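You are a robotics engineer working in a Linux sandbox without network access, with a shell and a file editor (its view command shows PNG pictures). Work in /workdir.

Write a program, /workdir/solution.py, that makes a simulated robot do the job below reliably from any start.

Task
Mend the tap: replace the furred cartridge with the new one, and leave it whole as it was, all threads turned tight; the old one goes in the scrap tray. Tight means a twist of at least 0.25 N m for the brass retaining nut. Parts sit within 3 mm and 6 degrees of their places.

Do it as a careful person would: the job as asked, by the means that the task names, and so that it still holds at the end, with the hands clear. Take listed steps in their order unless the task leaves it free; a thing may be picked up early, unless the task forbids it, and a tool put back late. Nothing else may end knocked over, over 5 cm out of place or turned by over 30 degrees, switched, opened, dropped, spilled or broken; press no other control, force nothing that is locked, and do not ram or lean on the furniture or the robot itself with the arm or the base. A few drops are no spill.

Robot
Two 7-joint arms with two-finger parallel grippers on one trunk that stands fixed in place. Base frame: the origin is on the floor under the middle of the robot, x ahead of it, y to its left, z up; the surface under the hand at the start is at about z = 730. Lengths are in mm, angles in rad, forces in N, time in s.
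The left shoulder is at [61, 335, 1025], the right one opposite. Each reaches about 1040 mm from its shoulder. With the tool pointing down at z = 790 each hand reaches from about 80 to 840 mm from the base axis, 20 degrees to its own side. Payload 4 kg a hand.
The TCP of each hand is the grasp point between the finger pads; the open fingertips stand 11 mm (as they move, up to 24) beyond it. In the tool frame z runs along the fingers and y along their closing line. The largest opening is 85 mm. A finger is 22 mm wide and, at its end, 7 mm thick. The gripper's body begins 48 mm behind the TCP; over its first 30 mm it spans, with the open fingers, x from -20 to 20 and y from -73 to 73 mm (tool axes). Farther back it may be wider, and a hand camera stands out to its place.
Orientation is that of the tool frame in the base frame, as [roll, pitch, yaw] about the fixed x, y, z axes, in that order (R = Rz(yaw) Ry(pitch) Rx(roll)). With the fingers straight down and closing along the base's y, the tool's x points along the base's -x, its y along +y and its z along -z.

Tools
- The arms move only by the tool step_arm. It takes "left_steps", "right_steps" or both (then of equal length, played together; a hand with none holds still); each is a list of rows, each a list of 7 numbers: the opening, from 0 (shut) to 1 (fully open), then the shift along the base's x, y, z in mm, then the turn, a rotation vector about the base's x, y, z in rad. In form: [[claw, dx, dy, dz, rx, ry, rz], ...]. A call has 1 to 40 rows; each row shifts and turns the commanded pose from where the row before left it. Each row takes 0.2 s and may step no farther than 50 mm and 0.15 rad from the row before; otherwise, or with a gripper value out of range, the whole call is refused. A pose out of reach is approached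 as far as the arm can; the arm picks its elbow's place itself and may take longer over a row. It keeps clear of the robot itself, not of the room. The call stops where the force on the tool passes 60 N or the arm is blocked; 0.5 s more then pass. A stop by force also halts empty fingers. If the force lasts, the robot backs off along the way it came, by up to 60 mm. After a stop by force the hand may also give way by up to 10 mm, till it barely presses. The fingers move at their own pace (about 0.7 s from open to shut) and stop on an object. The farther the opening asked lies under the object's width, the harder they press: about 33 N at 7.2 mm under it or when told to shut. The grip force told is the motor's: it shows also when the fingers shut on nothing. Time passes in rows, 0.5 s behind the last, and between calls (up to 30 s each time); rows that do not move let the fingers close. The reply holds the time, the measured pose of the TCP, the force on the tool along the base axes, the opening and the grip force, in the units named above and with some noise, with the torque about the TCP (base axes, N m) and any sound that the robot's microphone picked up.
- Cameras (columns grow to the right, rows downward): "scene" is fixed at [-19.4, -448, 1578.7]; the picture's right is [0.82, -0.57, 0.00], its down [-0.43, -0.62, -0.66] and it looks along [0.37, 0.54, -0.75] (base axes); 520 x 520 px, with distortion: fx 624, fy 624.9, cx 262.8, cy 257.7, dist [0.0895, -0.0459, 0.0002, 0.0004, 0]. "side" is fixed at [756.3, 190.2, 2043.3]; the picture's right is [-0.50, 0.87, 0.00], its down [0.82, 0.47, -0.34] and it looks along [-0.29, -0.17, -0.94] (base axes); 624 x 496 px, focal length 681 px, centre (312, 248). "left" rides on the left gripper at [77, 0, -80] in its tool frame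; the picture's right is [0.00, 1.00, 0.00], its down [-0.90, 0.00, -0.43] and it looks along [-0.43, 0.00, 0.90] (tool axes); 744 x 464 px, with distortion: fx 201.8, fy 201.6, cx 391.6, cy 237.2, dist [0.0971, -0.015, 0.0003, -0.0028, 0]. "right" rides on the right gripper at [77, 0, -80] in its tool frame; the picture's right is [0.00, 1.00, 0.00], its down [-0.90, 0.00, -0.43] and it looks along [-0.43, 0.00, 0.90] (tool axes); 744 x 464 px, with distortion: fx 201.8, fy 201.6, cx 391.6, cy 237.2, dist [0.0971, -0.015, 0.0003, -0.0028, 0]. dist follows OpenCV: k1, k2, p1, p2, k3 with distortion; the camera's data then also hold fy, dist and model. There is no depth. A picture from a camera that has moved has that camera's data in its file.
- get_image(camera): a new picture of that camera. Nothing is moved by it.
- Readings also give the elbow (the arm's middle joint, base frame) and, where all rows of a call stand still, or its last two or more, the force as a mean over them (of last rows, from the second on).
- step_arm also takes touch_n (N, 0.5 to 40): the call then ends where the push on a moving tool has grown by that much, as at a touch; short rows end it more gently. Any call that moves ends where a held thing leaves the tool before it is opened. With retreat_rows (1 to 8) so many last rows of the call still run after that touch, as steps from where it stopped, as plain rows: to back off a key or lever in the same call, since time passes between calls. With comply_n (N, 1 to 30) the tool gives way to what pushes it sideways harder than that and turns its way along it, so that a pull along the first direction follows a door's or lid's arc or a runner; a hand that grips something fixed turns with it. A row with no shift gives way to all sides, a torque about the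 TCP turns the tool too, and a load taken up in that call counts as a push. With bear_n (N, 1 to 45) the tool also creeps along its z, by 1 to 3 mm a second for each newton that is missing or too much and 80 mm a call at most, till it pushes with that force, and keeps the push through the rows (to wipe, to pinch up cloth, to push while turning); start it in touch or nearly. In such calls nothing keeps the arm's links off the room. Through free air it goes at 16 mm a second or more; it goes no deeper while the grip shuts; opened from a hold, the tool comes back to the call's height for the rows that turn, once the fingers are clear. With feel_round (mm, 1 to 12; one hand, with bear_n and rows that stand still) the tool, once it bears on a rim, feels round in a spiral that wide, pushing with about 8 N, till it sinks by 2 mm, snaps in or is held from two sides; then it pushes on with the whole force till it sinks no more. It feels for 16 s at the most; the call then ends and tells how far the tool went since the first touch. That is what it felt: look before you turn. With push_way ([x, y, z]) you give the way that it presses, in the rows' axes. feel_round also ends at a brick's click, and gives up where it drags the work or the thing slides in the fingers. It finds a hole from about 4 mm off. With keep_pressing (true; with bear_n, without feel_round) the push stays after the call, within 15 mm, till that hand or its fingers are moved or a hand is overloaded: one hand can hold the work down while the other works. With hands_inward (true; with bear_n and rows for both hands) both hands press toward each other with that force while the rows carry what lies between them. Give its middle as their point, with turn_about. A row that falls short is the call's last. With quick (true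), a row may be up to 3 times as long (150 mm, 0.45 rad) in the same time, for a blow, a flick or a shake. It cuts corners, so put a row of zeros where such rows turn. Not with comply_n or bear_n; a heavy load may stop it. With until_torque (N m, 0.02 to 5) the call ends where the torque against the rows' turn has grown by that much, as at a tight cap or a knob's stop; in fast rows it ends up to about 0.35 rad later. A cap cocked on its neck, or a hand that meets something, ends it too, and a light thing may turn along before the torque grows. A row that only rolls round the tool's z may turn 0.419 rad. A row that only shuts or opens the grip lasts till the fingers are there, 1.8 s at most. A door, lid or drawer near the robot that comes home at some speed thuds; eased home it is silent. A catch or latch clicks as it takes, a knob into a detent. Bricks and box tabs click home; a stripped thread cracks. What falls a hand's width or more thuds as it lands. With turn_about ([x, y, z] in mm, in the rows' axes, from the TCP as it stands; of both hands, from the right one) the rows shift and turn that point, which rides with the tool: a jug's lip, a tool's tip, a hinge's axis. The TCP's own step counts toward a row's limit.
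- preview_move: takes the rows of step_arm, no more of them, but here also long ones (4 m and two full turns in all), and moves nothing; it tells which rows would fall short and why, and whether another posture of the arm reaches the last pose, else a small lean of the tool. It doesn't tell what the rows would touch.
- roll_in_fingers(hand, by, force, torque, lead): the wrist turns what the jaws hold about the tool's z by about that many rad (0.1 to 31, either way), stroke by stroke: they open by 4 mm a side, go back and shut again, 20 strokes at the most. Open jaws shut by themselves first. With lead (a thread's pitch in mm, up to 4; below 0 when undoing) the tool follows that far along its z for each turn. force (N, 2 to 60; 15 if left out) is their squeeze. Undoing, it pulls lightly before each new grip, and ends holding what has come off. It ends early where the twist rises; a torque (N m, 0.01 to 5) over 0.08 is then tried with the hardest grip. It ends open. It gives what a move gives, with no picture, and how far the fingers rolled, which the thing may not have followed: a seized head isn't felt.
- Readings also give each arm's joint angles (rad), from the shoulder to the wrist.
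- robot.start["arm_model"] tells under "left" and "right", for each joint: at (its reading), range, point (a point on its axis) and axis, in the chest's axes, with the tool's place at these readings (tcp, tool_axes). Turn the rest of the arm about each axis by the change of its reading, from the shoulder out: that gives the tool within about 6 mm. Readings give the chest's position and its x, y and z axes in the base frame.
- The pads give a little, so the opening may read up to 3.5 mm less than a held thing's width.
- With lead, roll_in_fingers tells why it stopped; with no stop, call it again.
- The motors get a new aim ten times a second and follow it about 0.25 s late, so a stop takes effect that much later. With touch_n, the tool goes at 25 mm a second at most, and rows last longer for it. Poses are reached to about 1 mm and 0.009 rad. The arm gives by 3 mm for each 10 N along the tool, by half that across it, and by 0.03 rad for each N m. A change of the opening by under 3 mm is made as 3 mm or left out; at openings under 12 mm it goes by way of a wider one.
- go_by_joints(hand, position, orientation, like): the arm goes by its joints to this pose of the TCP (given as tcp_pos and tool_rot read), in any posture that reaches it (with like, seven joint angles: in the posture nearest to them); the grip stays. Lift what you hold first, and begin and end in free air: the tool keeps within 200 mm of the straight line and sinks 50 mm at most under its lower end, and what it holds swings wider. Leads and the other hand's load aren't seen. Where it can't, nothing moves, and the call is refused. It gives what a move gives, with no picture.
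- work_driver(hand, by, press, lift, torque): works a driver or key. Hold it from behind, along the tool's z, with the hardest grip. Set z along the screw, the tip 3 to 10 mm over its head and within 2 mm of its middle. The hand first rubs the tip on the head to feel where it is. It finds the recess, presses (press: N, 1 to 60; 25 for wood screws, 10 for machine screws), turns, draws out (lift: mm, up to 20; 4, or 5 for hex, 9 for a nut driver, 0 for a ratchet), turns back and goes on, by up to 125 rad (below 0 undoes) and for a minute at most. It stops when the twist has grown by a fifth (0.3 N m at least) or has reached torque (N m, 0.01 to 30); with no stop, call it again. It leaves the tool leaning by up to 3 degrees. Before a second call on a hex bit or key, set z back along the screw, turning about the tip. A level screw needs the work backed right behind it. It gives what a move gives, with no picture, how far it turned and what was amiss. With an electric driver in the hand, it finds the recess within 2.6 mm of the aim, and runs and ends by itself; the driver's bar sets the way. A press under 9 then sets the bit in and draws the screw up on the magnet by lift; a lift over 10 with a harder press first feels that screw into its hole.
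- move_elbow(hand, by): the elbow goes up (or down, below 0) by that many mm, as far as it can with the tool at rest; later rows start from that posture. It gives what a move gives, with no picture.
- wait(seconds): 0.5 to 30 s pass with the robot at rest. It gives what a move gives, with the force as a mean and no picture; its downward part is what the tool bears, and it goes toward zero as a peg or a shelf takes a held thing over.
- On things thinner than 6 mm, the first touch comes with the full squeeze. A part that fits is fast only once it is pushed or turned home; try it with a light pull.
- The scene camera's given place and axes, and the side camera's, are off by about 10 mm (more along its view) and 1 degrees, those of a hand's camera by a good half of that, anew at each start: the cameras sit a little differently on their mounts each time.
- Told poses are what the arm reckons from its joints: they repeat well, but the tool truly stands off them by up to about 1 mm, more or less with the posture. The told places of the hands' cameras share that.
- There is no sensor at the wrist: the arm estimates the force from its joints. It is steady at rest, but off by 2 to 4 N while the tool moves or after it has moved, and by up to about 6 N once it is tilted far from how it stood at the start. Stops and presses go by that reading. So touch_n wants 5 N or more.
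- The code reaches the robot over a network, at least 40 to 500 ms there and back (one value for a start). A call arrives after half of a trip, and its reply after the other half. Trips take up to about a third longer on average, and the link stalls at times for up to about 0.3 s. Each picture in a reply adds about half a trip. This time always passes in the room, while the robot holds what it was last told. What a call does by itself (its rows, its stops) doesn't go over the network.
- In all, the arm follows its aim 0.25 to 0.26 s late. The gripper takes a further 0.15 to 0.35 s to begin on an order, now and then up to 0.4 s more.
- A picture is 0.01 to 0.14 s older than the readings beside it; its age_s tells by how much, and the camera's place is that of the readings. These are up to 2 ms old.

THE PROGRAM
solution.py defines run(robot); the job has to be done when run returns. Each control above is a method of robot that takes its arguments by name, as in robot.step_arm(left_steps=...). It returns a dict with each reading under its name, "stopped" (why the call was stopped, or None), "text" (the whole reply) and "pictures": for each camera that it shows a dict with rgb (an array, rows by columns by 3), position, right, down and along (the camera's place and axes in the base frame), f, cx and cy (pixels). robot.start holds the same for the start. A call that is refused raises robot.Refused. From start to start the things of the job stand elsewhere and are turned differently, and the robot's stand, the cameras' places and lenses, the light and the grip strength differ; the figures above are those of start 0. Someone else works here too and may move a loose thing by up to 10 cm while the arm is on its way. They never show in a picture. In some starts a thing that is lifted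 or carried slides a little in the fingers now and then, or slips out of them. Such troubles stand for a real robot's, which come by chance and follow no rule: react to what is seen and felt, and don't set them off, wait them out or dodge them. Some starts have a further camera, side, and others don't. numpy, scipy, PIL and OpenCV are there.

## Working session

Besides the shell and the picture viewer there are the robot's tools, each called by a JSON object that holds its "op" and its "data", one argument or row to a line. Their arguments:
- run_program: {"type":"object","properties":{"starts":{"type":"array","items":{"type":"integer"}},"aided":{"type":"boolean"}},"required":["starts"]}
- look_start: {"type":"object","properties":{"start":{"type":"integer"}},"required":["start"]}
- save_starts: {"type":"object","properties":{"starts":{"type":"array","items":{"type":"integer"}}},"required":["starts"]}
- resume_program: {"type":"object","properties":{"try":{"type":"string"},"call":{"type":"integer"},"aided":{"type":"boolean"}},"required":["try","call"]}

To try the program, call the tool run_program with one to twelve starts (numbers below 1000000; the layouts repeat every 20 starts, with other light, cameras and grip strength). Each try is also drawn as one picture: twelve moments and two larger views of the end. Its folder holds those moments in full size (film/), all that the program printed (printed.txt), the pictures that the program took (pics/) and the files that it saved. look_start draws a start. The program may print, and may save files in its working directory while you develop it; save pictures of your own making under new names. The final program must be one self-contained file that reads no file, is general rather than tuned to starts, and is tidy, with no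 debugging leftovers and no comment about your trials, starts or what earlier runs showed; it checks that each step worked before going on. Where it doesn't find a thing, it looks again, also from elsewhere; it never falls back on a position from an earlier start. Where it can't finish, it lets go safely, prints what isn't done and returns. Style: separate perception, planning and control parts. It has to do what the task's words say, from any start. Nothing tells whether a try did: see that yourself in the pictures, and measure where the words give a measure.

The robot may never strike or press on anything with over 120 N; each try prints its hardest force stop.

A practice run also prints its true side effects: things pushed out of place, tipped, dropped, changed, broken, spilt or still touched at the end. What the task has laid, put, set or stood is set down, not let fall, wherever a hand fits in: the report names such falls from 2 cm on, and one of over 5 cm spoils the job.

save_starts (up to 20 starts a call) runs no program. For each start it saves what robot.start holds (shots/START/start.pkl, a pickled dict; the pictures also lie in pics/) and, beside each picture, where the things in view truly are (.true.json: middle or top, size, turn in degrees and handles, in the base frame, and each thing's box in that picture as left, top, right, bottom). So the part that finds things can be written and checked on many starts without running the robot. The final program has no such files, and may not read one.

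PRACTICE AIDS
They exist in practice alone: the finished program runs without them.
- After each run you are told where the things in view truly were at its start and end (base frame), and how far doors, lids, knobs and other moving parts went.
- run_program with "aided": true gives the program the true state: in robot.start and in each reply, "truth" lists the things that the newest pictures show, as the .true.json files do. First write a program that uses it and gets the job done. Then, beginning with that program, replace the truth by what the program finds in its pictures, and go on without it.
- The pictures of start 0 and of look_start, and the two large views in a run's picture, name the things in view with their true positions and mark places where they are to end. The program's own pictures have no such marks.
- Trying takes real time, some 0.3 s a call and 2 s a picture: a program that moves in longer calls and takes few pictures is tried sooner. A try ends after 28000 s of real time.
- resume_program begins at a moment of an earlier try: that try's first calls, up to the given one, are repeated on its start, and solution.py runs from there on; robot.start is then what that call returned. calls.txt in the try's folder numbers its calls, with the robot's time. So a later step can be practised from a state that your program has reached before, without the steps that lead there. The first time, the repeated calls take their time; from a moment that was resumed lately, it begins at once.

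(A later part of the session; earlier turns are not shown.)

```bash
cd /workdir && ls && wc -l src/* && cat mk.sh
```

```text
__pycache__
aided1.py
aided2.py
aided3.py
cfg.py
chk.py
cols.pkl
dev.py
e1.py
ed.py
exp1.py
exp2.py
exp3_body.py
fx.py
hook.py
lg.py
lib0.py
mk.sh
mkcfg.py
mont.py
mounts.pkl
mounts2.pkl
mv.sh
o1.txt
o2.txt
o3.txt
pics
res.py
res2.py
runs
shapes0.py
shots
solution.py
spy.py
src
src_021
src_023
src_025
src_031
src_038
src_old
st.py
start0
t1.py
t10.py
t11.py
t12.py
t13.py
t14.py
t15.py
t16.py
t17.py
t18.py
t19.py
t2.py
t20.py
t21.py
t22.py
t23.py
t24.py
t25.py
t26.py
t27.py
t28.py
t29.py
t3.py
t30.py
t31.py
t32.py
t33.py
t34.py
t35.py
t36.py
t37.py
t38.py
t39.py
t4.py
t40.py
t41.py
t42.py
t43.py
t44.py
t45.py
t5.py
t6.py
t7.py
t8.py
t9.py
view
   94 src/p0_head.py
   92 src/p1_camera.py
  196 src/p2_shapes.py
   94 src/p3_fit.py
   71 src/p4_parts.py
  267 src/p5_scene.py
  253 src/p6_plan.py
  150 src/p7_arm.py
  473 src/p8_job.py
 1690 total
#!/bin/bash
cd /workdir
{ for f in src/p*.py; do cat $f; echo; echo; done; for f in "$@"; do cat $f; done; } | python -c "import sys;print(sys.stdin.read().rstrip())" > solution.py
python -c "import solution"
```

```bash
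cd /workdir && cat src/p8*
```

```text
# ======================================================================================================================
# Control: the job
# ======================================================================================================================

class Lost(Exception):
    """The job cannot go on."""


class Job:
    """Takes the tap apart and puts it together again, checking each step."""

    PITCH, STROKE = 1.5, 4.2        # the nut's thread in mm, and the turn of one stroke in rad
    TIGHT = 0.35                    # the twist in N m that the nut has to have borne
    ASIDES = ((0, 0), (0, 0), (-1.5, 0), (1.5, 0), (0, -1.5), (0, 1.5), (-3, 0), (3, 0))    # aims for a part that snags

    def __init__(self, robot):
        self.robot, self.scene = robot, Scene()
        self.arms = [Arm(robot, "right"), Arm(robot, "left")]
        self.cameras = {}
        self.carrier = self.load = None     # the arm that carries a part, and that part in its tool frame
        self.steadier = None                # the arm that holds the tap down
        self.missing = {}                   # the things that have to be found anew, and where they last were
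        self.pick, self.failures = Pose(), []   # the grip last chosen, and those that came to nothing

    # Getting about

    def planner(self, part=None):
        return Planner(self.scene, self.arms, part)

    def route(self, arm, goal, planner=None):
        return (planner or self.planner()).route(arm, goal, self.load if arm is self.carrier else None)

    def travel(self, arm, goal, planner=None):
        arm.travel(*self.route(arm, goal, planner))

    def send_home(self, arm):
        """Along a route as far as the arm gets, and from high up by the joints."""
        if not arm.is_home():
            arm.move(*self.route(arm, arm.home))
            while arm.stopped or not self.is_high(arm):
                if arm.stopped or not arm.climb():
                    raise Setback(f"the {arm.hand} hand does not get clear ({arm.stopped})")
            arm.go_home()

    def is_high(self, arm):
        return arm.pose.pos[2] > self.scene.table + 290

    def other(self, arm):
        return self.arms[arm is self.arms[0]]

    # Looking

    def picture(self, arm):
        return self.robot.get_image(camera=arm.hand)["pictures"][arm.hand]

    def look(self, arm):
        return self.cameras[arm].view(self.picture(arm), [arm.body(), self.other(arm).body()])

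    def look_at(self, point, lean=0.0):
        """A view by the nearer hand from that point, or from as near to it as the hand can get."""
        arm = min(self.arms, key=lambda arm: np.linalg.norm(point - arm.shoulder))
        self.send_home(self.other(arm))
        arm.claw, planner = OPEN, self.planner()
        self.travel(arm, planner.vantage(arm, Pose(point, attitude(0, [0, -lean, 0]))), planner)
        return self.look(arm)

    def calibrate(self, arm):
        """Take pictures of the table till they tell how the hand's camera sits. Gives them as views."""
        pictures, hands = [], []
        for pose in (arm.home, Pose([520, 190 * arm.side, 1090], attitude(0, [0, -0.45, 0])),
                     arm.home.raised(-100), Pose(arm.home.pos, attitude(-0.8 * arm.side))):
            arm.travel(pose)
            pictures.append(self.picture(arm))
            hands.append(arm.body())
            if len(pictures) > 1:
                self.cameras[arm] = HandCamera(pictures, hands[0].pose, self.scene.table)
                if self.cameras[arm].trusted:
                    break
        arm.travel(arm.home)
        return [self.cameras[arm].view(picture, [hand]) for picture, hand in zip(pictures, hands)]

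    def survey(self):
        """Map the table and find what stands on it."""
        for arm in self.arms:
            arm.go_home()
        views = [view for arm in self.arms for view in self.calibrate(arm)]
        self.scene.map_table(views)
        for thing in (TAP, TRAY, BOARD, NEW):
            if not self.scene.spot(thing, views) and thing is not BOARD:
                self.find(thing, np.array([480.0, 0.0, 0.0]))
            if thing is TAP:
                self.scene.map_background()

    def find(self, thing, near):
        """Look for a thing from above that place, then from elsewhere, till close views confirm it."""
        if thing is not TAP:
            self.scene.forget(thing)
        places = [near[:2], (480, 60), (480, -300), (480, 300), (330, -60), (600, -200), (600, 200), near[:2] - (60, 0)]
        for place in places:
            view = self.look_at(np.array([*place, self.scene.table + 250]), 0.3)
            for aside, body in itertools.product((35, 90), self.scene.suspects(thing, view)):
                above = np.array([*body.middle()[:2], body.skin()[:, 2].max() + 90])
                views = [self.look_at(above + [0, aside * side, 0]) for side in (-1, 1)]
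                if self.scene.examine(thing, views, body.middle()):
                    return
        raise Lost(f"the {thing.name} is not to be found")

    def sight(self, thing, view):
        """Check that a thing is about where it was, and note where exactly."""
        thing = TAP if thing in self.scene.mounted else thing
        if not self.scene.follow(thing, view):
            self.missing[thing] = self.scene.bodies[thing].middle()
            raise Setback(f"the {thing.name} is not where it was")

    def sight_load(self, part, view):
        """Check that the part is still in the fingers, and note how."""
        arm = self.carrier
        match = self.scene.held(part, self.load.moved(arm.pose), view, arm.pose)
        if match.merit < SURE or arm.opening < 3:
            raise Setback(f"the {part.name} is not in the fingers as it was")
        self.load = match.body.moved(arm.pose.inverse())

    # Taking

    def choose(self, part, goal, arms):
        """The best move that the robot can make with the other arm out of its way, but none that has failed twice."""
        planner = self.planner(part)
        for move in first(30, planner.plans(arms, goal)):
            if sum(move.pick.is_near(failure, 5) for failure in self.failures) >= 2:
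                continue
            if not self.steadier:
                self.send_home(self.other(move.arm))
            if move.arm.can_pass(planner.stations(move)[:3 if self.steadier else None]):
                self.pick = move.pick
                return move, planner
        self.missing[part], self.failures = self.scene.bodies[part].middle(), []
        raise Setback(f"there is no way to move the {part.name}")

    def approach(self, part, goal):
        """Bring a hand over the part, and make sure of the part's place from there. Gives the move to be made."""
        move, planner = self.choose(part, goal, self.arms)
        arm = move.arm
        if self.scene.is_fast(part, self.scene.bodies[part]) and part is not NUT:
            self.send_home(arm)
            self.steady(self.other(arm))
        for _ in range(3):
            arm.claw = move.opening
            self.travel(arm, move.pick.raised(HOVER), planner)
            if not self.scene.is_hidden(part, self.scene.bodies[part], arm.pose):
                self.sight(part, self.look(arm))
            move, planner = self.choose(part, goal, [arm])
            if arm.pose.is_near(move.pick.raised(HOVER), 20):
                return move, planner
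        self.missing[part] = self.scene.bodies[part].middle()
        raise Setback(f"the {part.name} does not stay put")

    def take(self, part, move):
        """Grip the part, free it if it is fast, and lift it clear."""
        arm, body = move.arm, self.scene.bodies[part]
        self.missing[part], fast = body.middle(), self.scene.is_fast(part, body)
        arm.claw = move.opening
        arm.travel(move.pick.raised(HOVER - 5))
        arm.travel(move.pick.raised(8), pace=5, touch_n=10)
        arm.travel(move.pick, pace=4, touch_n=10)
        arm.centre(move.pick)
        arm.grip(0)
        if not arm.holds(move.width):
            raise Setback(f"the fingers shut to {arm.opening} mm on the {part.name}")
        if not self.scene.is_hidden(part, body, arm.pose):
            match = self.scene.refine(part, body, [self.look(arm)], 6, 0.1)
            if match.merit < LIKELY or np.linalg.norm(match.body.middle() - body.middle()) > 8:
                raise Setback(f"the {part.name} is not between the fingers as it should be")
            body = match.body
        load = body.moved(arm.pose.inverse())
        if fast and part is NUT:
            self.unscrew(move)
        elif fast:
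            self.pull(part, move)
        self.scene.forget(part)
        lifted = arm.aim.raised(self.scene.way_out(load.moved(arm.pose)))
        arm.travel(lifted, lifted.shifted(self.scene.way_aside(load.moved(lifted).skin())), pace=5, touch_n=14)
        self.carrier, self.load = arm, load
        self.release_tap()

    def steady(self, arm):
        """Hold the tap's slab down with the shut fingertips, from the arm's own side."""
        arm.claw, rot = 0, attitude(0, [-0.55 * arm.side, 0, 0])

        def post(height):
            tip = self.scene.bodies[TAP].pose.outward(np.array([-46, 48 * arm.side, 26 + height]))
            return Pose(tip - rot[:, 2] * fingertip(0), rot)

        self.travel(arm, post(160))
        self.sight(TAP, self.look(arm))
        self.steadier = arm
        arm.travel(post(160), post(40), post(12))
        if not arm.feel(post(-12), 6):
            raise Setback("the slab was not felt")
        for _ in range(6):
            if arm.support < 14:
                arm.rise(-1.5)

    def release_tap(self):
        """Draw back the hand that holds the tap down."""
        arm, self.steadier = self.steadier, None
        if arm:
            clear = arm.aim.raised(15).backed(200)
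            if not arm.move(arm.aim.raised(15), clear):
                arm.travel(clear)
            self.send_home(arm)

    def pull(self, part, move):
        arm = move.arm
        start = arm.pose.pos[2]
        while arm.holds(move.width) and arm.support > -48 and not arm.stopped:
            arm.rise(2)
            if "pop" in arm.heard or arm.pose.pos[2] - start > 15:
                return
        raise Setback(f"the {part.name} does not come off")

    def regrip(self, move, wound):
        """Let go of the nut, turn the hand till it is wound so far, and grip again. Gives the twist read when open."""
        arm = move.arm
        arm.grip(move.opening)
        arm.roll(wound - arm.wound(arm.aim))
        arm.centre(Pose(self.scene.seat(NUT).pos, arm.aim.rot))
        slack = arm.twist
        arm.grip(0)
        return slack

    def unscrew(self, move):
        """Undo the nut stroke by stroke till it follows a light pull."""
        arm = move.arm
        for _ in range(9):
            self.regrip(move, -self.STROKE / 2)
            arm.roll(self.STROKE, self.PITCH)
            height, support = arm.pose.pos[2], arm.support
            arm.rise(4)
            if arm.pose.pos[2] - height > 2.5 and support - arm.support < 5:
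                return
            arm.rise(-4)
        raise Setback("the nut does not come off")

    def drag(self, part, move):
        """Press on the part with the shut fingertips and draw it along. It has to be found anew after that."""
        arm, shift = move.arm, move.put.middle() - self.scene.bodies[part].middle()
        self.missing[part] = move.put.middle()
        arm.travel(move.pick.raised(HOVER - 5))
        if arm.feel(move.pick.raised(-20), 6):
            arm.move(arm.aim.shifted(shift * [1, 1, 0]), pace=5, bear_n=10)
        arm.rise(HOVER, pace=20)

    def hand_over(self, part, move):
        """Pass the part to the other hand, and turn that hand down."""
        giver, taker, pick = move.arm, move.sequel.arm, move.sequel.pick
        giver.travel(giver.aim.raised(MEETING[2] - giver.aim.pos[2]), move.place(self.load.pose))
        self.sight_load(part, self.look(giver))
        giver.travel(move.place(self.load.pose))
        taker.claw = move.sequel.opening
        taker.travel(pick.backed(90))
        if taker.move(pick, pace=5, touch_n=10):
            taker.grip(0)
        leaver = giver if taker.holds(move.sequel.width) else taker
        leaver.grip(leaver.opening + 20)
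        if leaver is giver:
            self.carrier, self.load = taker, self.load.moved(taker.pose.inverse() @ giver.pose)
        leaver.travel(leaver.aim.backed(90), pace=15)
        self.send_home(leaver)
        if leaver is taker:
            raise Setback(f"the other hand did not get hold of the {part.name}")
        taker.travel(Pose(taker.aim.pos, move.sequel.place(self.load.pose).rot))
        match = fit(self.load.moved(taker.pose), [self.look(taker)], [], shifts(3, np.eye(3)))
        self.load = match.body.moved(taker.pose.inverse())

    # Putting down

    def set_down(self, part, move, planner, base):
        """Lower the part till it rests on the table or, if that is the base, in the tray."""
        arm = move.arm
        for _ in range(4):
            self.travel(arm, move.place(self.load.pose).raised(32), planner)
            view = self.look(arm)
            self.sight_load(part, view)
            if base is TRAY:
                before = self.scene.bodies[TRAY].pose.pos
                self.sight(TRAY, view)
                shift = self.scene.bodies[TRAY].pose.pos - before
                move, planner = replace(move, put=move.put.moved(Pose(shift))), self.planner(part)
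                if np.linalg.norm(shift) > 12:
                    continue
            place = move.place(self.load.pose)
            arm.travel(place.raised(26))
            if arm.feel(place.raised(-8)) and abs(arm.pose.pos[2] - place.pos[2]) < 5 and arm.holds(move.width):
                self.open_hand(move)
                self.scene.note(part, move.put.pose)
                return
        raise Setback(f"the {part.name} does not come to rest where it should")

    def open_hand(self, move):
        move.arm.grip(move.opening)
        self.carrier = self.load = None
        move.arm.travel(move.arm.aim.raised(HOVER), pace=20)

    def insert(self, part, move, planner):
        """Line the part up with the tap as both show in one picture, and lower it till it rests."""
        arm = move.arm
        entry = self.scene.way_out(move.put)
        for aside in self.ASIDES:
            before = move.put.pose.pos
            self.travel(arm, move.place(self.load.pose).shifted([-35, 0, entry + 5]), planner)
            view = self.look(arm)
            self.sight_load(part, view)
            self.sight(TAP, view)
            seat, planner = self.scene.seat(part), self.planner(part)
            move = replace(move, put=move.put.at(seat if part.symmetry else Pose(seat.pos, move.put.pose.rot)))
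            if np.linalg.norm(seat.pos - before) > 10:
                continue
            place = move.place(self.load.pose).shifted([*aside, 0])
            arm.travel(place.raised(entry).shifted([-35, 0, 0]), place.raised(entry))
            for height in np.linspace(entry - 10, -5, int(entry / 14) + 2):
                arm.centre(place)
                if all(arm.feel(place.raised(height)) for _ in range(2)):
                    break
            if abs(arm.pose.pos[2] - place.pos[2] - part.proud) < 2.5 and arm.holds(move.width):
                return
            arm.travel(place.raised(entry), pace=5, touch_n=14)
        raise Setback(f"the {part.name} does not go onto the tap")

    def screw(self, move):
        """Run the nut down its thread, then twist it tight."""
        arm = move.arm
        for stroke in range(10):
            self.regrip(move, self.STROKE / 2)
            arm.rise(-1)
            if arm.roll(-self.STROKE, self.PITCH, until_torque=0.45):
                arm.rise(1)
            elif self.tighten(move):
                if stroke < 2:
                    raise Setback("the nut sits cocked on its thread")
                return
        raise Setback("the nut does not get tight")

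    def tighten(self, move):
        """Twist the nut in small steps. Tells whether it bore the twist, judged by what letting go relieves."""
        arm, slack = move.arm, self.regrip(move, 0)
        for _ in range(15):
            arm.roll(-0.025)
            if arm.twist - slack > self.TIGHT + 0.1:
                break
        taut = arm.twist
        arm.grip(move.opening)
        return taut - arm.twist > self.TIGHT

    def press(self, arm, part):
        """Press a part home with the fingertips, which are set to clear the spindle."""
        arm.grip(28 if part is DOME else 10)
        top = self.scene.seat(part).pos + UP * (part.height() + fingertip(arm.claw))
        arm.travel(Pose(top + UP * 10, arm.aim.rot))
        if not arm.feel(arm.aim.raised(-16), 6):
            raise Setback(f"the {part.name} was not felt")
        for _ in range(12):
            if "snap" not in arm.heard and arm.support < 46:
                arm.rise(-3)
        clear = Pose(top + UP * 35, arm.aim.rot)
        if not arm.move(clear, pace=12):
            arm.travel(clear)

    def mount(self, part, move, planner):
        """Put the part in its place on the tap, make it fast and look that it sits there."""
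        arm = move.arm
        self.insert(part, move, planner)
        self.carrier = self.load = None
        self.missing[part] = self.scene.seat(part).pos
        self.scene.note(part, self.scene.seat(part))
        if part is NUT:
            self.screw(move)
        self.open_hand(move)
        if part in (DOME, LEVER):
            self.press(arm, part)
        self.scene.mounted.append(part)
        if part is NUT:
            self.send_home(arm)
        self.travel(arm, Pose(self.scene.bodies[TAP].pose.pos + UP * 205, attitude(0)))
        view = self.look(arm)
        self.sight(TAP, view)
        if not self.scene.is_seated(part, view):
            raise Setback(f"the {part.name} does not sit in its place")

    # The job as a whole

    def let_go(self, part=None):
        """Set down what is still carried, open the hands and take them home."""
        arm = self.carrier
        if arm:
            arm.grip(0)
            if arm.opening > 3:
                arm.move(*self.planner(part).way_down(arm, self.load))
                arm.feel(arm.aim.raised(self.scene.table - arm.aim.pos[2]))
            self.missing[part] = arm.pose.pos
        self.carrier = self.load = None
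        for arm in self.arms:
            if arm is not self.steadier and not arm.is_home():
                arm.grip(max(arm.claw, arm.opening + 15))
                if not self.is_high(arm):
                    arm.climb()
        self.release_tap()
        for arm in self.arms:
            self.send_home(arm)

    def advance(self, part, goal):
        """Make one move with the part. Tells whether that was the last."""
        for arm in filter(Arm.is_cramped, self.arms):
            self.send_home(arm)
        for thing in sorted(self.missing, key=lambda thing: thing.seat):
            self.find(thing, self.missing[thing])
            del self.missing[thing]
        move, planner = self.approach(part, goal)
        if not move.width:
            self.drag(part, move)
            return False
        self.take(part, move)
        if move.sequel:
            self.hand_over(part, move)
            move = replace(move.sequel, final=move.final)
        if move.final and goal is TAP:
            self.mount(part, move, planner)
        else:
            self.set_down(part, move, planner, goal if move.final else None)
            self.sight(part, self.look(move.arm))
        del self.missing[part]
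        return move.final and (goal is not TRAY or self.scene.is_scrapped(part))

    def bring(self, part, goal):
        """Get a part to its goal (TAP, TRAY, or None for the table), however often it has to be taken anew."""
        self.failures = []
        for _ in range(12):
            try:
                if self.advance(part, goal):
                    return
            except (Setback, self.robot.Refused) as setback:
                print(f"Trying again: {setback}")
                self.failures.append(self.pick)
                with contextlib.suppress(Setback, self.robot.Refused):
                    self.let_go(part)
        raise Lost(f"the {part.name} could not be brought to its place")

    def check_tray(self):
        """Look that the furred cartridge is still in the tray, and bring it back if not."""
        view = self.look_at(self.scene.bodies[TRAY].pose.pos + [-30, 0, 170])
        for thing in (TRAY, OLD):
            if not self.scene.follow(thing, view):
                self.find(thing, self.scene.bodies[thing].middle())
        if not self.scene.is_scrapped(OLD):
            self.bring(OLD, TRAY)


def run(robot):
    job = Job(robot)
    steps = [("survey the table", job.survey),
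             *[(f"take off the {part.name}", job.bring, part, None) for part in COVERS],
             (f"scrap the {OLD.name}", job.bring, OLD, TRAY),
             *[(f"fit the {part.name}", job.bring, part, TAP) for part in (NEW, *reversed(COVERS))],
             ("check the tray", job.check_tray)]
    try:
        while steps:
            _, action, *arguments = steps[0]
            action(*arguments)
            steps.pop(0)
        print("The tap is mended.")
    except Exception as trouble:    # whatever ends the job, the hands still have to let go
        print(f"Stopped: {trouble}. Not done: {', '.join(step[0] for step in steps)}.")
    with contextlib.suppress(Setback, robot.Refused):
        job.let_go()
```

```bash
cd /workdir && cat src/p5* src/p6*
```

```text
# ======================================================================================================================
# Perception: the scene
# ======================================================================================================================

CELL = 3.0
MAP = level_grid(np.arange(60, 960, CELL), np.arange(-780, 780, CELL), 0.0)

LIKELY, SURE = 0.18, 0.25   # the merit that a match needs to be looked into, and to be believed where it is expected


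def certain(thing):
    """The merit that an unexpected match needs: much else is grey, and olive stands out little from wood."""
    return {"grey": 0.36, "olive": 0.26}.get(thing.colour, 0.31)


def cells(points):
    """The indices of the map's cells under these points."""
    index = np.round((points[..., :2] - MAP[0, 0, :2]) / CELL).astype(int)
    return tuple(np.moveaxis(np.clip(index, 0, np.array(MAP.shape[:2]) - 1), -1, 0))


def disc(radius):
    return cv2.getStructuringElement(cv2.MORPH_ELLIPSE, (2 * round(radius / CELL) + 1,) * 2)


def peaks(strength, spacing, least):
    """The places of a map's highest values, the highest first, no nearer to each other than `spacing`."""
    strength = strength.copy()
    while strength.max() > least:
        row, column = np.unravel_index(strength.argmax(), strength.shape)
        yield MAP[row, column]
        cv2.circle(strength, (int(column), int(row)), int(spacing / CELL), least, -1)


class HandCamera:
    """A hand's camera. How it sits on its mount is found from the wide open fingers in its pictures."""

    NOMINAL = Pose([76.6, 0, -79.8], np.array([[0, 1, 0], [-0.9025, 0, -0.4307], [-0.4307, 0, 0.9025]]).T)

    def __init__(self, pictures, tool, table):
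        """`tool` is the pose at which the first picture was taken, which has to show the table."""
        views, axes = [View(picture, self.NOMINAL) for picture in pictures], self.NOMINAL.rot.T
        rough = fit(finger_edges(), views, [], shifts(18, axes), 0.5)
        fine = fit(rough.body, views, [], shifts(1.2, axes) + turns(0.03, axes), 0.04)
        self.mount, self.trusted = fine.body.pose.inverse() @ self.NOMINAL, fine.edges > 0.55
        view = View(pictures[0], tool @ self.mount)
        points = level_grid(np.arange(330, 600, 8.0), np.arange(-450, 450, 8.0), table)
        self.wood = np.median(view.sample(view.rgb, points)[view.shows(points, [])], 0)

    def view(self, picture, hands):
        """`hands` are the bodies of the camera's own hand and of any other that may be in the way."""
        return View(picture, hands[0].pose @ self.mount, self.wood, hands)


class Scene:
    """What is where, as far as it has been seen."""

    def __init__(self):
        self.table = 730.0
        self.bodies = {}
        self.mounted = [OLD, *reversed(COVERS)]
        self.bare = self.top = self.tall = np.zeros(MAP.shape[:2], np.uint8)

    def others(self, thing):
        left_out = [TAP, *self.mounted] if thing is TAP else [thing]
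        return [body for other, body in self.bodies.items() if other not in left_out]

    def seat(self, part):
        return self.bodies[TAP].pose.raised(part.seat)

    def model(self, thing):
        return self.with_parts(TAP.shape) if thing is TAP else thing.shape

    def with_parts(self, solid):
        return Body(solid, *[part.shape.at(Pose(UP * part.seat)) for part in self.mounted])

    def note(self, thing, pose):
        self.bodies[thing] = thing.shape.at(pose)
        if thing is TAP:
            self.bodies.update({part: part.shape.at(self.seat(part)) for part in self.mounted})

    def forget(self, part):
        self.bodies.pop(part, None)
        self.mounted = [other for other in self.mounted if other is not part]

    def map_table(self, views):
        """Where the bare table shows in any of the views, and how far its top reaches."""
        wood = np.max([smooth(view.sample(view.layer("wood"), MAP + UP * self.table), 1.5) for view in views], 0)
        bare = cv2.morphologyEx((wood > 0.5).astype(np.uint8), cv2.MORPH_OPEN, disc(9))
        outline = max(cv2.findContours(bare, cv2.RETR_EXTERNAL, cv2.CHAIN_APPROX_SIMPLE)[0], key=cv2.contourArea)
        self.top = cv2.fillConvexPoly(np.zeros_like(bare), cv2.convexHull(outline), 1)
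        self.bare = cv2.morphologyEx(bare, cv2.MORPH_CLOSE, disc(9)) * self.top

    def map_background(self):
        """Whatever hides the table behind the tap counts as tall, and is left alone."""
        behind = MAP[..., 0] > self.bodies[TAP].pose.pos[0] + 110
        self.tall = cv2.morphologyEx((1 - self.bare) * behind, cv2.MORPH_OPEN, disc(30))
        self.top = self.top * (1 - self.tall)

    def inland(self, margin):
        """A map of the table's top without a margin along its edges."""
        return cv2.erode(self.top, disc(margin))

    def haunts(self, thing):
        """A map of where the thing is looked for; the floor beyond the edge might pass for a grey one."""
        return self.inland(15) if thing.colour == "grey" else cv2.dilate(self.top, disc(6))

    def relief(self, bodies):
        """A map of the height of the table with these bodies on it."""
        heights = np.full(MAP.shape[:2], self.table, np.float32)
        for body in bodies:
            skin = body.skin()
            window = tuple(slice(*ends) for ends in cells(np.array([skin.min(0) - CELL, skin.max(0) + 2 * CELL])))
            points = MAP[window] + UP * skin[:, 2].max()
            for _ in range(25):
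                points[..., 2] -= np.maximum(body.distance(points) - 1.5, 0)
            heights[window] = np.maximum(heights[window], (points[..., 2] - 1.5) * (body.distance(points) < 2))
        return heights

    def ground(self, thing):
        """A map of the surfaces that the thing may be lying on."""
        bases = [body for base, body in self.bodies.items() if base in (TRAY, BOARD) and thing.seat]
        if thing.seat and TAP in self.bodies:
            bases.append(Body(SLAB).at(self.bodies[TAP].pose))
        return self.relief(bases)

    def guesses(self, thing, views, near, reach):
        """The thing in each way of resting at each place where its colour shows."""
        shape, ground, cover = self.model(thing), self.ground(thing), self.others(thing)
        points, size = MAP + UP * (ground[..., None] + shape.middle()[2]), np.ptp(shape.points[:, 1])
        strength = 0
        for view in views:
            found = view.sample(view.layer(thing.colour), points) * self.haunts(thing)
            found *= (found > 0.2) & (np.linalg.norm(MAP - near * [1, 1, 0], axis=-1) < reach + size)
            found[found > 0] *= view.shows(points[found > 0], cover)
            strength = strength + smooth(found, size / 5 / CELL)
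        most = 6 if not thing.seat else 150 if thing.colour == "grey" else 25
        for seed in first(most, peaks(strength, max(20, size / 2), 0.12)):
            yield [shape.at(Pose(rot=rot)).stood(seed + UP * ground[cells(seed)]) for rot in thing.rests()]

    def weeded(self, thing, views):
        """The views without the edges of the other things on the table, which might pass for this thing's."""
        return [view.without([body for body in self.others(thing) if body in self.others(TAP)]) for view in views]

    def search(self, thing, views, near=np.zeros(3), reach=np.inf):
        """The matches that the views bear out best, the best first."""
        cover, leeway = self.others(thing), max(12, np.ptp(thing.shape.points[:, 1]) / 4)
        views, rough = self.weeded(thing, views), []
        for guesses in self.guesses(thing, views, near, reach):
            rough += best_first([fit(guess, views, cover, shifts(leeway), leeway / 4) for guess in guesses])[:4]
        rough = best_first(rough)[:20 if thing.seat else 8]
        fine = [self.refine(thing, match.body, views, leeway / 2, 0.3) for match in rough]
        if thing.seat and np.linalg.norm((self.seat(thing).pos - near)[:2]) < reach:
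            fine += [self.threaded(thing, views, height) for height in np.arange(0, 155 - thing.seat, 12)]
        return best_first(match for match in fine if self.haunts(thing)[cells(match.body.middle())])

    def threaded(self, part, views, height):
        """Fit a part that is on the tap's axis, about that high above its seat."""
        body = part.shape.at(self.seat(part).raised(height))
        return fit(body, views, self.others(part), shifts(5, [UP]) + turns(0.2) * part.symmetry)

    def refine(self, thing, body, views, leeway, angle):
        """Fit a resting thing's place and heading."""
        headed = thing.symmetry or np.sin(body.tilt()) > 0.1
        return fit(body, views, self.others(thing), shifts(leeway) + turns(angle) * bool(headed))

    def follow(self, thing, view):
        """Fit a thing anew near where it was, or farther off if it was moved. Tells whether the view shows it."""
        body = self.model(thing).at(self.bodies[thing].pose)
        match = self.refine(thing, body, [view], 7, 0.12)
        if match.merit < SURE:
            match = best_first([match] + self.search(thing, [view], body.middle(), 120))[0]
            if match.merit < certain(thing):
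                return False
        if thing is TAP:
            match = fit(self.with_parts(COLUMN).at(match.body.pose), [view], [], shifts(2.5), 0.05)
        self.note(thing, match.body.pose)
        return True

    def spot(self, thing, views):
        """Note the thing where the views show it best. Tells whether they show it."""
        matches = [match for match in self.search(thing, views) if match.merit > LIKELY]
        if matches:
            self.note(thing, matches[0].body.pose)
        return bool(matches)

    def suspects(self, thing, view):
        """A few bodies at different places that deserve a closer look."""
        bodies = []
        for match in self.search(thing, [view]):
            apart = all(np.linalg.norm(match.body.middle() - body.middle()) > 30 for body in bodies)
            if match.merit > LIKELY and apart:
                bodies.append(match.body)
        return bodies[:3]

    def examine(self, thing, views, near):
        """Note the thing if close views show it near that place, however it may lean. Tells whether they do."""
        resting, views = self.search(thing, views, near, 15), self.weeded(thing, views)
        starts = {round(match.body.tilt()): match.body for match in reversed(resting) if thing.seat}
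        freedoms = shifts(7, np.eye(3)) + turns(0.45, np.eye(3)[:2])
        askew = [self.refine(thing, fit(body, views, self.others(thing), freedoms).body, views, 2, 0.1)
                 for body in starts.values()]
        best = max(resting + askew, key=lambda match: match.merit * (1 if match in resting else 0.8), default=None)
        if not best or best.merit < certain(thing):
            return False
        self.note(thing, self.settled(thing, best.body.pose) if thing.seat else best.body.pose)
        return True

    def settled(self, part, pose):
        """The pose as it has to be: a ring has no underside, and a part about at its seat sits on the tap's axis."""
        seat = self.seat(part)
        if part in RINGS and pose.rot[2, 2] < 0:
            pose = pose @ Pose(UP * part.height(), FLIP)
        if np.linalg.norm(pose.pos - seat.pos) > 8 or pose.rot[2, 2] < 0.97:
            return pose
        height = np.clip(pose.pos[2] - seat.pos[2], 0, part.proud)
        return Pose(seat.pos + UP * height, turn(UP * heading(pose.rot[:, 0])))

    def is_seated(self, part, view):
        """Whether the view shows the part at the height and heading of its seat."""
        match = self.threaded(part, [view], 0)
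        off = self.seat(part).inverse() @ match.body.pose
        return match.merit > SURE and abs(off.pos[2]) < 2.8 and abs(heading(off.rot[:, 0])) < 0.07

    def is_scrapped(self, part):
        inside = self.bodies[TRAY].pose.inward(self.bodies[part].middle())
        return np.all(np.abs(inside) < [55, 45, 50])

    def is_fast(self, part, body):
        """Whether the part, as that body, sits where it may be snapped or screwed on."""
        return part.proud > 0 and np.linalg.norm(body.pose.pos - self.seat(part).pos) < 7

    def is_hidden(self, part, body, tool):
        """Whether other things hide much of a loose part from the camera of a hand at that pose."""
        points = body.skin()[::5]
        eyes = np.broadcast_to(tool.outward(HandCamera.NOMINAL.pos), points.shape)
        return not self.is_on_tap(body) and Body(*self.others(part)).hides(points, eyes).mean() > 0.4

    def is_on_tap(self, body):
        return np.linalg.norm((body.pose.pos - self.bodies[TAP].pose.pos)[:2]) < 20

    def way_out(self, body):
        """How far a part has to rise to be clear of the tap, or of what else it rests on."""
        tap = self.model(TAP).at(self.bodies[TAP].pose)
        return 15 + self.is_on_tap(body) * max(0, tap.skin()[:, 2].max() - body.skin()[:, 2].min())

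    def way_aside(self, points):
        """The shift that gets these points out from under the spout."""
        tap = self.bodies[TAP].pose
        x, y, z = tap.inward(points).T
        under = (x < 0) & (np.abs(y) < SPOUT.high[1] + 6) & (z < SPOUT.high[2])
        return tap.rot[:, 0] * np.min(SPOUT.low[0] - 8 - x[under], initial=0)

    def held(self, part, body, view, hand):
        """Fit a carried part: it stays as it was gripped, unless it is plainly seen to have sunk or swung."""
        across, closing, _ = hand.rot.T
        spin = turns(0.1, [body.pose.rot[:, 2]]) * part.symmetry
        kept = fit(body, [view], [], shifts(0.8, [UP]), 0.05)
        sunk = best_first(fit(body.moved(Pose(-UP * depth)), [view], [], shifts(3, [UP]), 0.05)
                          for depth in range(4, 30, 6))[0]
        swung = []
        for start in (kept.body, sunk.body):
            swing = 0.3 * np.r_[np.cross(closing, start.middle() - hand.outward(UP * 12)), closing]
            swung.append(fit(start, [view], [], shifts(3, [UP]) + shifts(1, [across]) + [swing] + spin, 0.05))
        doubt = 0.14 if part in RINGS else 0.08     # a ring's outline tells little of its distance and tilt
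        best = sunk if sunk.merit > kept.merit + doubt / 2 else kept
        return max(best, *swung, key=lambda match: match.merit - doubt * (match is not best))
# ======================================================================================================================
# Planning
# ======================================================================================================================

HOVER = 55.0
YAWS = sorted(np.arange(-5, 7) * np.pi / 6, key=abs)
LEANS = (0, 0.3, -0.3, 0.66, -0.66, 0.87)      # above 0 the camera is on the upper side
PULLING_LEAN = 0.66                             # leaves room for the hand that holds the tap down
MEETING = np.array([450.0, 0.0, 1030.0])        # where a part changes hands


@dataclass
class Move:
    """An arm picks a part of some width at a pose of its tool, and leaves it as `put`.

    With no width, the shut fingertips drag the part. With a sequel, the other hand takes it over in mid air.
    """
    arm: "Arm"
    width: float
    pick: Pose
    put: Body = None
    final: bool = False
    sequel: "Move" = None

    @property
    def opening(self):
        return min(self.width + 20, OPEN) if self.width else 0

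    def place(self, hold):
        """The tool's pose at the end, if the part has the pose `hold` in its frame."""
        return self.put.pose @ hold.inverse()


def wanting(heights, points):
    """How far these points would have to rise to be above a map of heights."""
    return np.max(heights[cells(points)] - points[:, 2])


def tilted_to(axis, new_axis):
    normal = np.cross(axis, new_axis)
    return turn(normal * np.arctan2(np.linalg.norm(normal), axis @ new_axis) / max(np.linalg.norm(normal), 1e-9))


class Planner:
    """Plans moves and routes among all things but the part to be moved; with no part, as if the tap were whole."""

    def __init__(self, scene, arms, part=None):
        self.scene, self.arms, self.part = scene, arms, part
        covers = [] if part or TAP not in scene.bodies else [cover.shape.at(scene.seat(cover)) for cover in COVERS]
        relief = scene.relief(scene.others(part) + covers)
        free = scene.bare * (relief < scene.table + 1)
        self.room = cv2.distanceTransform(free.astype(np.uint8), cv2.DIST_L2, 5) * CELL
        relief[scene.tall > 0] = scene.table + 280
        self.close, self.wide = cv2.dilate(relief, disc(3)), cv2.dilate(relief, disc(18))

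    def route(self, arm, goal, load=None):
        """Up, across and down to the goal: high with an empty hand, as low as is safe with a load."""
        points = np.r_[hand_body(arm.opening).skin(), load.skin()] if load else hand_body(arm.claw).skin()
        safe = np.maximum(self.wide + 20, self.scene.table + (30 if load else 175))
        path = [arm.aim] + arm.sweep(arm.aim, goal, 25)
        lowest = min(arm.aim.pos[2], goal.pos[2]) if load else 0
        heights = [max(pose.pos[2] + wanting(safe, pose.outward(points)), lowest or pose.pos[2]) for pose in path]
        path = [pose.raised(max(heights[max(i - 1, 0):i + 2]) - pose.pos[2]) for i, pose in enumerate(path)]
        return [path[0], *path, path[-1], goal]

    def way_down(self, arm, load):
        """A route to just above a free spot where the load can be set down as it is held, the fingers downward."""
        pose = arm.pose if arm.pose.rot[2, 2] < -0.55 else Pose(arm.pose.pos, attitude(0))
        body = load.moved(pose)
        for move in self.parkings(Move(arm, arm.opening, pose), body, resting_axis(body)):
            return self.route(arm, move.place(load.pose).raised(40), load)
        return self.route(arm, Pose(self.spots(body.middle(), 50)[0] + UP * 130, attitude(0)), load)

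    def allows(self, move, pose):
        """Whether the open hand can come down to this pose."""
        return (move.arm.reaches(pose) and move.arm.reaches(self.overhead(pose))
                and wanting(self.close, pose.outward(hand_body(move.opening).skin())) < 0)

    def grasp(self, body, rot, aside):
        """The width gripped and the tool's pose, with the fingertips clear of the faces the part is to rest on."""
        axis = body.pose.rot[:, 2]
        lying = abs(axis[2]) < 0.8
        height, width = self.part.grips[-1 if lying else 0]
        if abs(rot[:, 1] @ axis) > 0.7:
            width = self.part.height()
        tip = body.pose.outward(UP * height) + rot @ [aside, 0, 9]
        for up in [axis] * bool(lying) + [UP]:
            tip = tip + up * max(0, np.min(body.skin() @ up) + 1.5 - tip @ up + 11 * abs(rot[:, 0] @ up))
        return width, Pose(tip - rot[:, 2] * fingertip(width), rot)

    def picks(self, arms, body):
        """The ways to take the part, the plainest first."""
        axis, leans = body.pose.rot[:, 2], LEANS
        if self.scene.is_fast(self.part, body):
            closings, leans = [-self.scene.bodies[TAP].pose.rot[:, 1]], [0 if self.part is NUT else PULLING_LEAN]
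        elif self.part.symmetry:
            closings = [way * side for way in body.pose.rot.T[1:] if abs(way[2]) < 0.4 for side in (-1, 1)]
        elif abs(axis[2]) < 0.99:
            closings = [level(heading(axis) + side * np.pi / 2) for side in (-1, 1)]
        else:
            closings = [tilted_to(UP * np.sign(axis[2]), axis) @ level(yaw - np.pi / 2) for yaw in YAWS]
        choices, asides = [], (0,) if self.part in RINGS else (0, 8, -8)
        for arm, closing, lean, aside in itertools.product(arms, closings, leans, asides):
            flat = level(heading(closing))
            yaw = wrap(heading(closing) + np.pi / 2)
            rot = tilted_to(flat, closing) @ turn(flat * lean) @ attitude(yaw)
            move = Move(arm, *self.grasp(body, rot, aside))
            if self.allows(move, move.pick):
                effort = arm.strain(move.pick) + np.linalg.norm(body.pose.pos - arm.shoulder) / 2000
                choices.append((abs(aside) + abs(lean) + 0.1 * abs(yaw) + effort, move))
        return [move for _, move in sorted(choices, key=lambda choice: choice[0])]

    def spots(self, near, room):
        """Places on the table with that much room round them, first those beside the tap and close to `near`."""
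        tap = self.scene.bodies[TAP].pose
        away = [np.linalg.norm((MAP - pos)[..., :2], axis=-1) for pos in (tap.pos, near)]
        toward_edge = np.maximum(-40 - tap.inward(MAP)[..., 0], 0)
        handy = (self.room > room) / (away[0] + 0.6 * away[1] + toward_edge)
        return [spot + UP * self.scene.table for spot in first(50, peaks(handy, 30, 0))]

    def puts(self, move, body, axis, spots):
        """The move with each possible way of ending it at one of the spots, the part's axis tilted as given."""
        hold = move.pick.inverse() @ body.pose
        rot = tilted_to(body.pose.rot[:, 2], axis) @ move.pick.rot
        if -rot[2, 2] < np.cos(0.95):
            return
        own_yaw = heading(rot @ hold.rot[:, 0]) if self.part is LEVER else yaw_and_swing(rot)[0]
        for yaw, spot in itertools.product(YAWS, spots):
            turned = turn(UP * (yaw - own_yaw)) @ rot
            ended = replace(move, put=body.at(Pose(rot=turned) @ hold).stood(spot))
            if self.allows(ended, ended.place(hold)):
                yield ended

    def parkings(self, move, body, axis):
        """Endings of the move on the bare table: first the roomy, handy and easy ones, then others."""
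        hold, over_tap = move.pick.inverse() @ body.pose, self.overhead(self.scene.bodies[TAP].pose @ Pose(rot=FLIP))

        def is_handy(ended):
            """An arm that reaches the tap can take the part from above."""
            yaw = heading(ended.put.pose.rot[:, 0]) * self.part.symmetry
            pick = Pose(ended.put.pose.pos + UP * 30, attitude(yaw))
            return any(arm.reaches(over_tap) and self.allows(replace(move, arm=arm), pick) for arm in self.arms)

        def is_easy(ended):
            return not any(map(move.arm.strain, move.arm.sweep(move.pick, ended.place(hold), 150, 0.4)))

        for room, demands in ((40, [is_handy, is_easy]), (40, [is_handy]), (20, [])):
            for ended in self.puts(move, body, axis, self.spots(body.middle(), room + 20)):
                if self.room[cells(ended.put.skin())].min() >= room and all(met(ended) for met in demands):
                    yield ended

    def finishing(self, move, body, goal):
        """Endings of the move at the goal: TAP, TRAY or, for None, upright on the table."""
        axis = body.pose.rot[:, 2]
        if goal is TRAY:
            floor = self.scene.bodies[TRAY].pose.outward(UP * 4)
            yield from self.puts(move, body, resting_axis(body), [floor])
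        elif goal is None and axis[2] > 0.8:
            yield from self.parkings(move, body, UP)
        elif goal is TAP and move.pick.rot[:, 2] @ axis < -0.995:
            hold, seat = move.pick.inverse() @ body.pose, self.scene.seat(self.part)
            as_held = attitude(0) @ hold.rot
            rot = seat.rot if self.part.symmetry else tilted_to(as_held[:, 2], UP) @ as_held
            ended = replace(move, put=body.at(Pose(seat.pos, rot)))
            if self.allows(ended, ended.place(hold)):
                yield ended

    def righting(self, move, body):
        """Endings of the move that stand the part upright on the table."""
        if abs(body.pose.rot[2, 2]) <= 0.8:
            yield from self.parkings(move, body, UP)
        if body.pose.rot[2, 2] < (0.8 if self.part is LEVER else -0.8):
            yield from self.handovers(move, body)

    def handovers(self, move, body):
        """Endings of the move that show the part's top to the other hand, which takes it and sets it down."""
        taker, hold = self.arms[move.arm is self.arms[0]], move.pick.inverse() @ body.pose
        (height, width), along, crosswise = self.part.grips[0], 0, heading(hold.rot[1])
        if self.part is LEVER:
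            (along, height, width), crosswise = LEVER_HANDLE, 0
        for half_turn, spin in itertools.product((0, np.pi), YAWS):
            shown = body.at(Pose(MEETING, turn([-taker.side * np.pi / 2, 0, 0]) @ turn(UP * spin)))
            grip = Pose([along, 0, height - 9 + fingertip(width)], attitude(crosswise + half_turn))
            giving, taking = replace(move, put=shown), Move(taker, width, shown.pose @ grip)
            if all(arm.reaches(pose) and abs(arm.wound(pose)) < 1.7
                   for arm, pose in ((move.arm, giving.place(hold)), (taker, taking.pick))):
                yield from (replace(giving, sequel=ended) for ended in first(1, self.parkings(taking, shown, UP)))

    def advances(self, moves, body, goal):
        """Endings of these moves that get the part to its goal, else stand it upright."""
        for move in moves:
            yield from (replace(ended, final=True) for ended in first(2, self.finishing(move, body, goal)))
        for move in moves:
            yield from (replace(ended, final=goal is None) for ended in first(2, self.righting(move, body)))

    def drags(self, arms, body):
        """Moves that drag the part clear of what hems it in, the shortest first."""
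        ground, inland, heights = self.scene.ground(self.part), self.scene.inland(25), body.skin()[:, 2]
        tip = np.r_[body.pose.outward(UP * self.part.height() / 2)[:2], heights.max() - 4]
        flat = body.at(Pose(rot=tilted_to(body.pose.rot[:, 2], resting_axis(body)) @ body.pose.rot))
        for length, angle in itertools.product((30, 50, 75), YAWS):
            ways = np.outer([0, 0.5, 1], length * level(angle))
            halfway, put = (flat.stood(np.r_[spot[:2], min(ground[cells(spot)], heights.min() + 3)])
                            for spot in body.middle() + ways[1:])
            if (wanting(ground, halfway.skin()) > 2 or wanting(self.close, put.skin()) > 2
                    or not inland[cells(put.skin())].all()):
                continue
            for lean, yaw, arm in itertools.product(LEANS, YAWS, arms):
                rot = turn(level(yaw - np.pi / 2) * lean) @ attitude(yaw)
                move = Move(arm, 0, Pose(tip - rot[:, 2] * fingertip(0), rot), put)
                if all(self.allows(move, move.pick.shifted(way)) for way in ways):
                    yield move
                    break

    def plans(self, arms, goal):
        """Moves for `arms`, the best first. If none advances the part, it is shifted to where one does."""
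        body = self.scene.bodies[self.part]
        picks = sorted(self.picks(arms, body), key=lambda move: self.scene.is_hidden(self.part, body, move.pick))

        def useful(moves):
            return first(2, (move for move in moves
                             if any(self.advances(self.picks(self.arms, move.put), move.put, goal))))

        yield from self.advances(picks, body, goal)
        for move in picks[:6]:
            yield from useful(self.parkings(move, body, resting_axis(body)))
        if not self.scene.is_on_tap(body):
            yield from useful(self.drags(arms, body))
            yield from self.drags(arms, body)

    def stations(self, move):
        """The main poses that the tool goes through in a move."""
        place = move.place(move.pick.inverse() @ self.scene.bodies[self.part].pose)
        return [self.overhead(move.pick), move.pick, move.pick.raised(HOVER), place.raised(HOVER), place,
                self.overhead(place)]

    def overhead(self, pose):
        return pose.raised(self.scene.table + 215 - pose.pos[2])

    def vantage(self, arm, pose):
        """The pose itself if the hand can be there; else the first such pose above it or toward home."""
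        for share in np.linspace(0, 1, 30):
            trial = pose.shifted(share * (arm.home.pos - pose.pos) * [1, 1, 0])
            trial = trial.raised(max(0, wanting(self.wide + 25, trial.outward(hand_body(OPEN).skin()))))
            if arm.reaches(trial) and arm.reaches(self.overhead(trial)):
                return trial
        return arm.home


def resting_axis(body):
    """The body's axis once it has settled on a level surface."""
    axis = body.pose.rot[:, 2]
    return UP * np.sign(axis[2]) if abs(axis[2]) > 0.8 else level(heading(axis))
```

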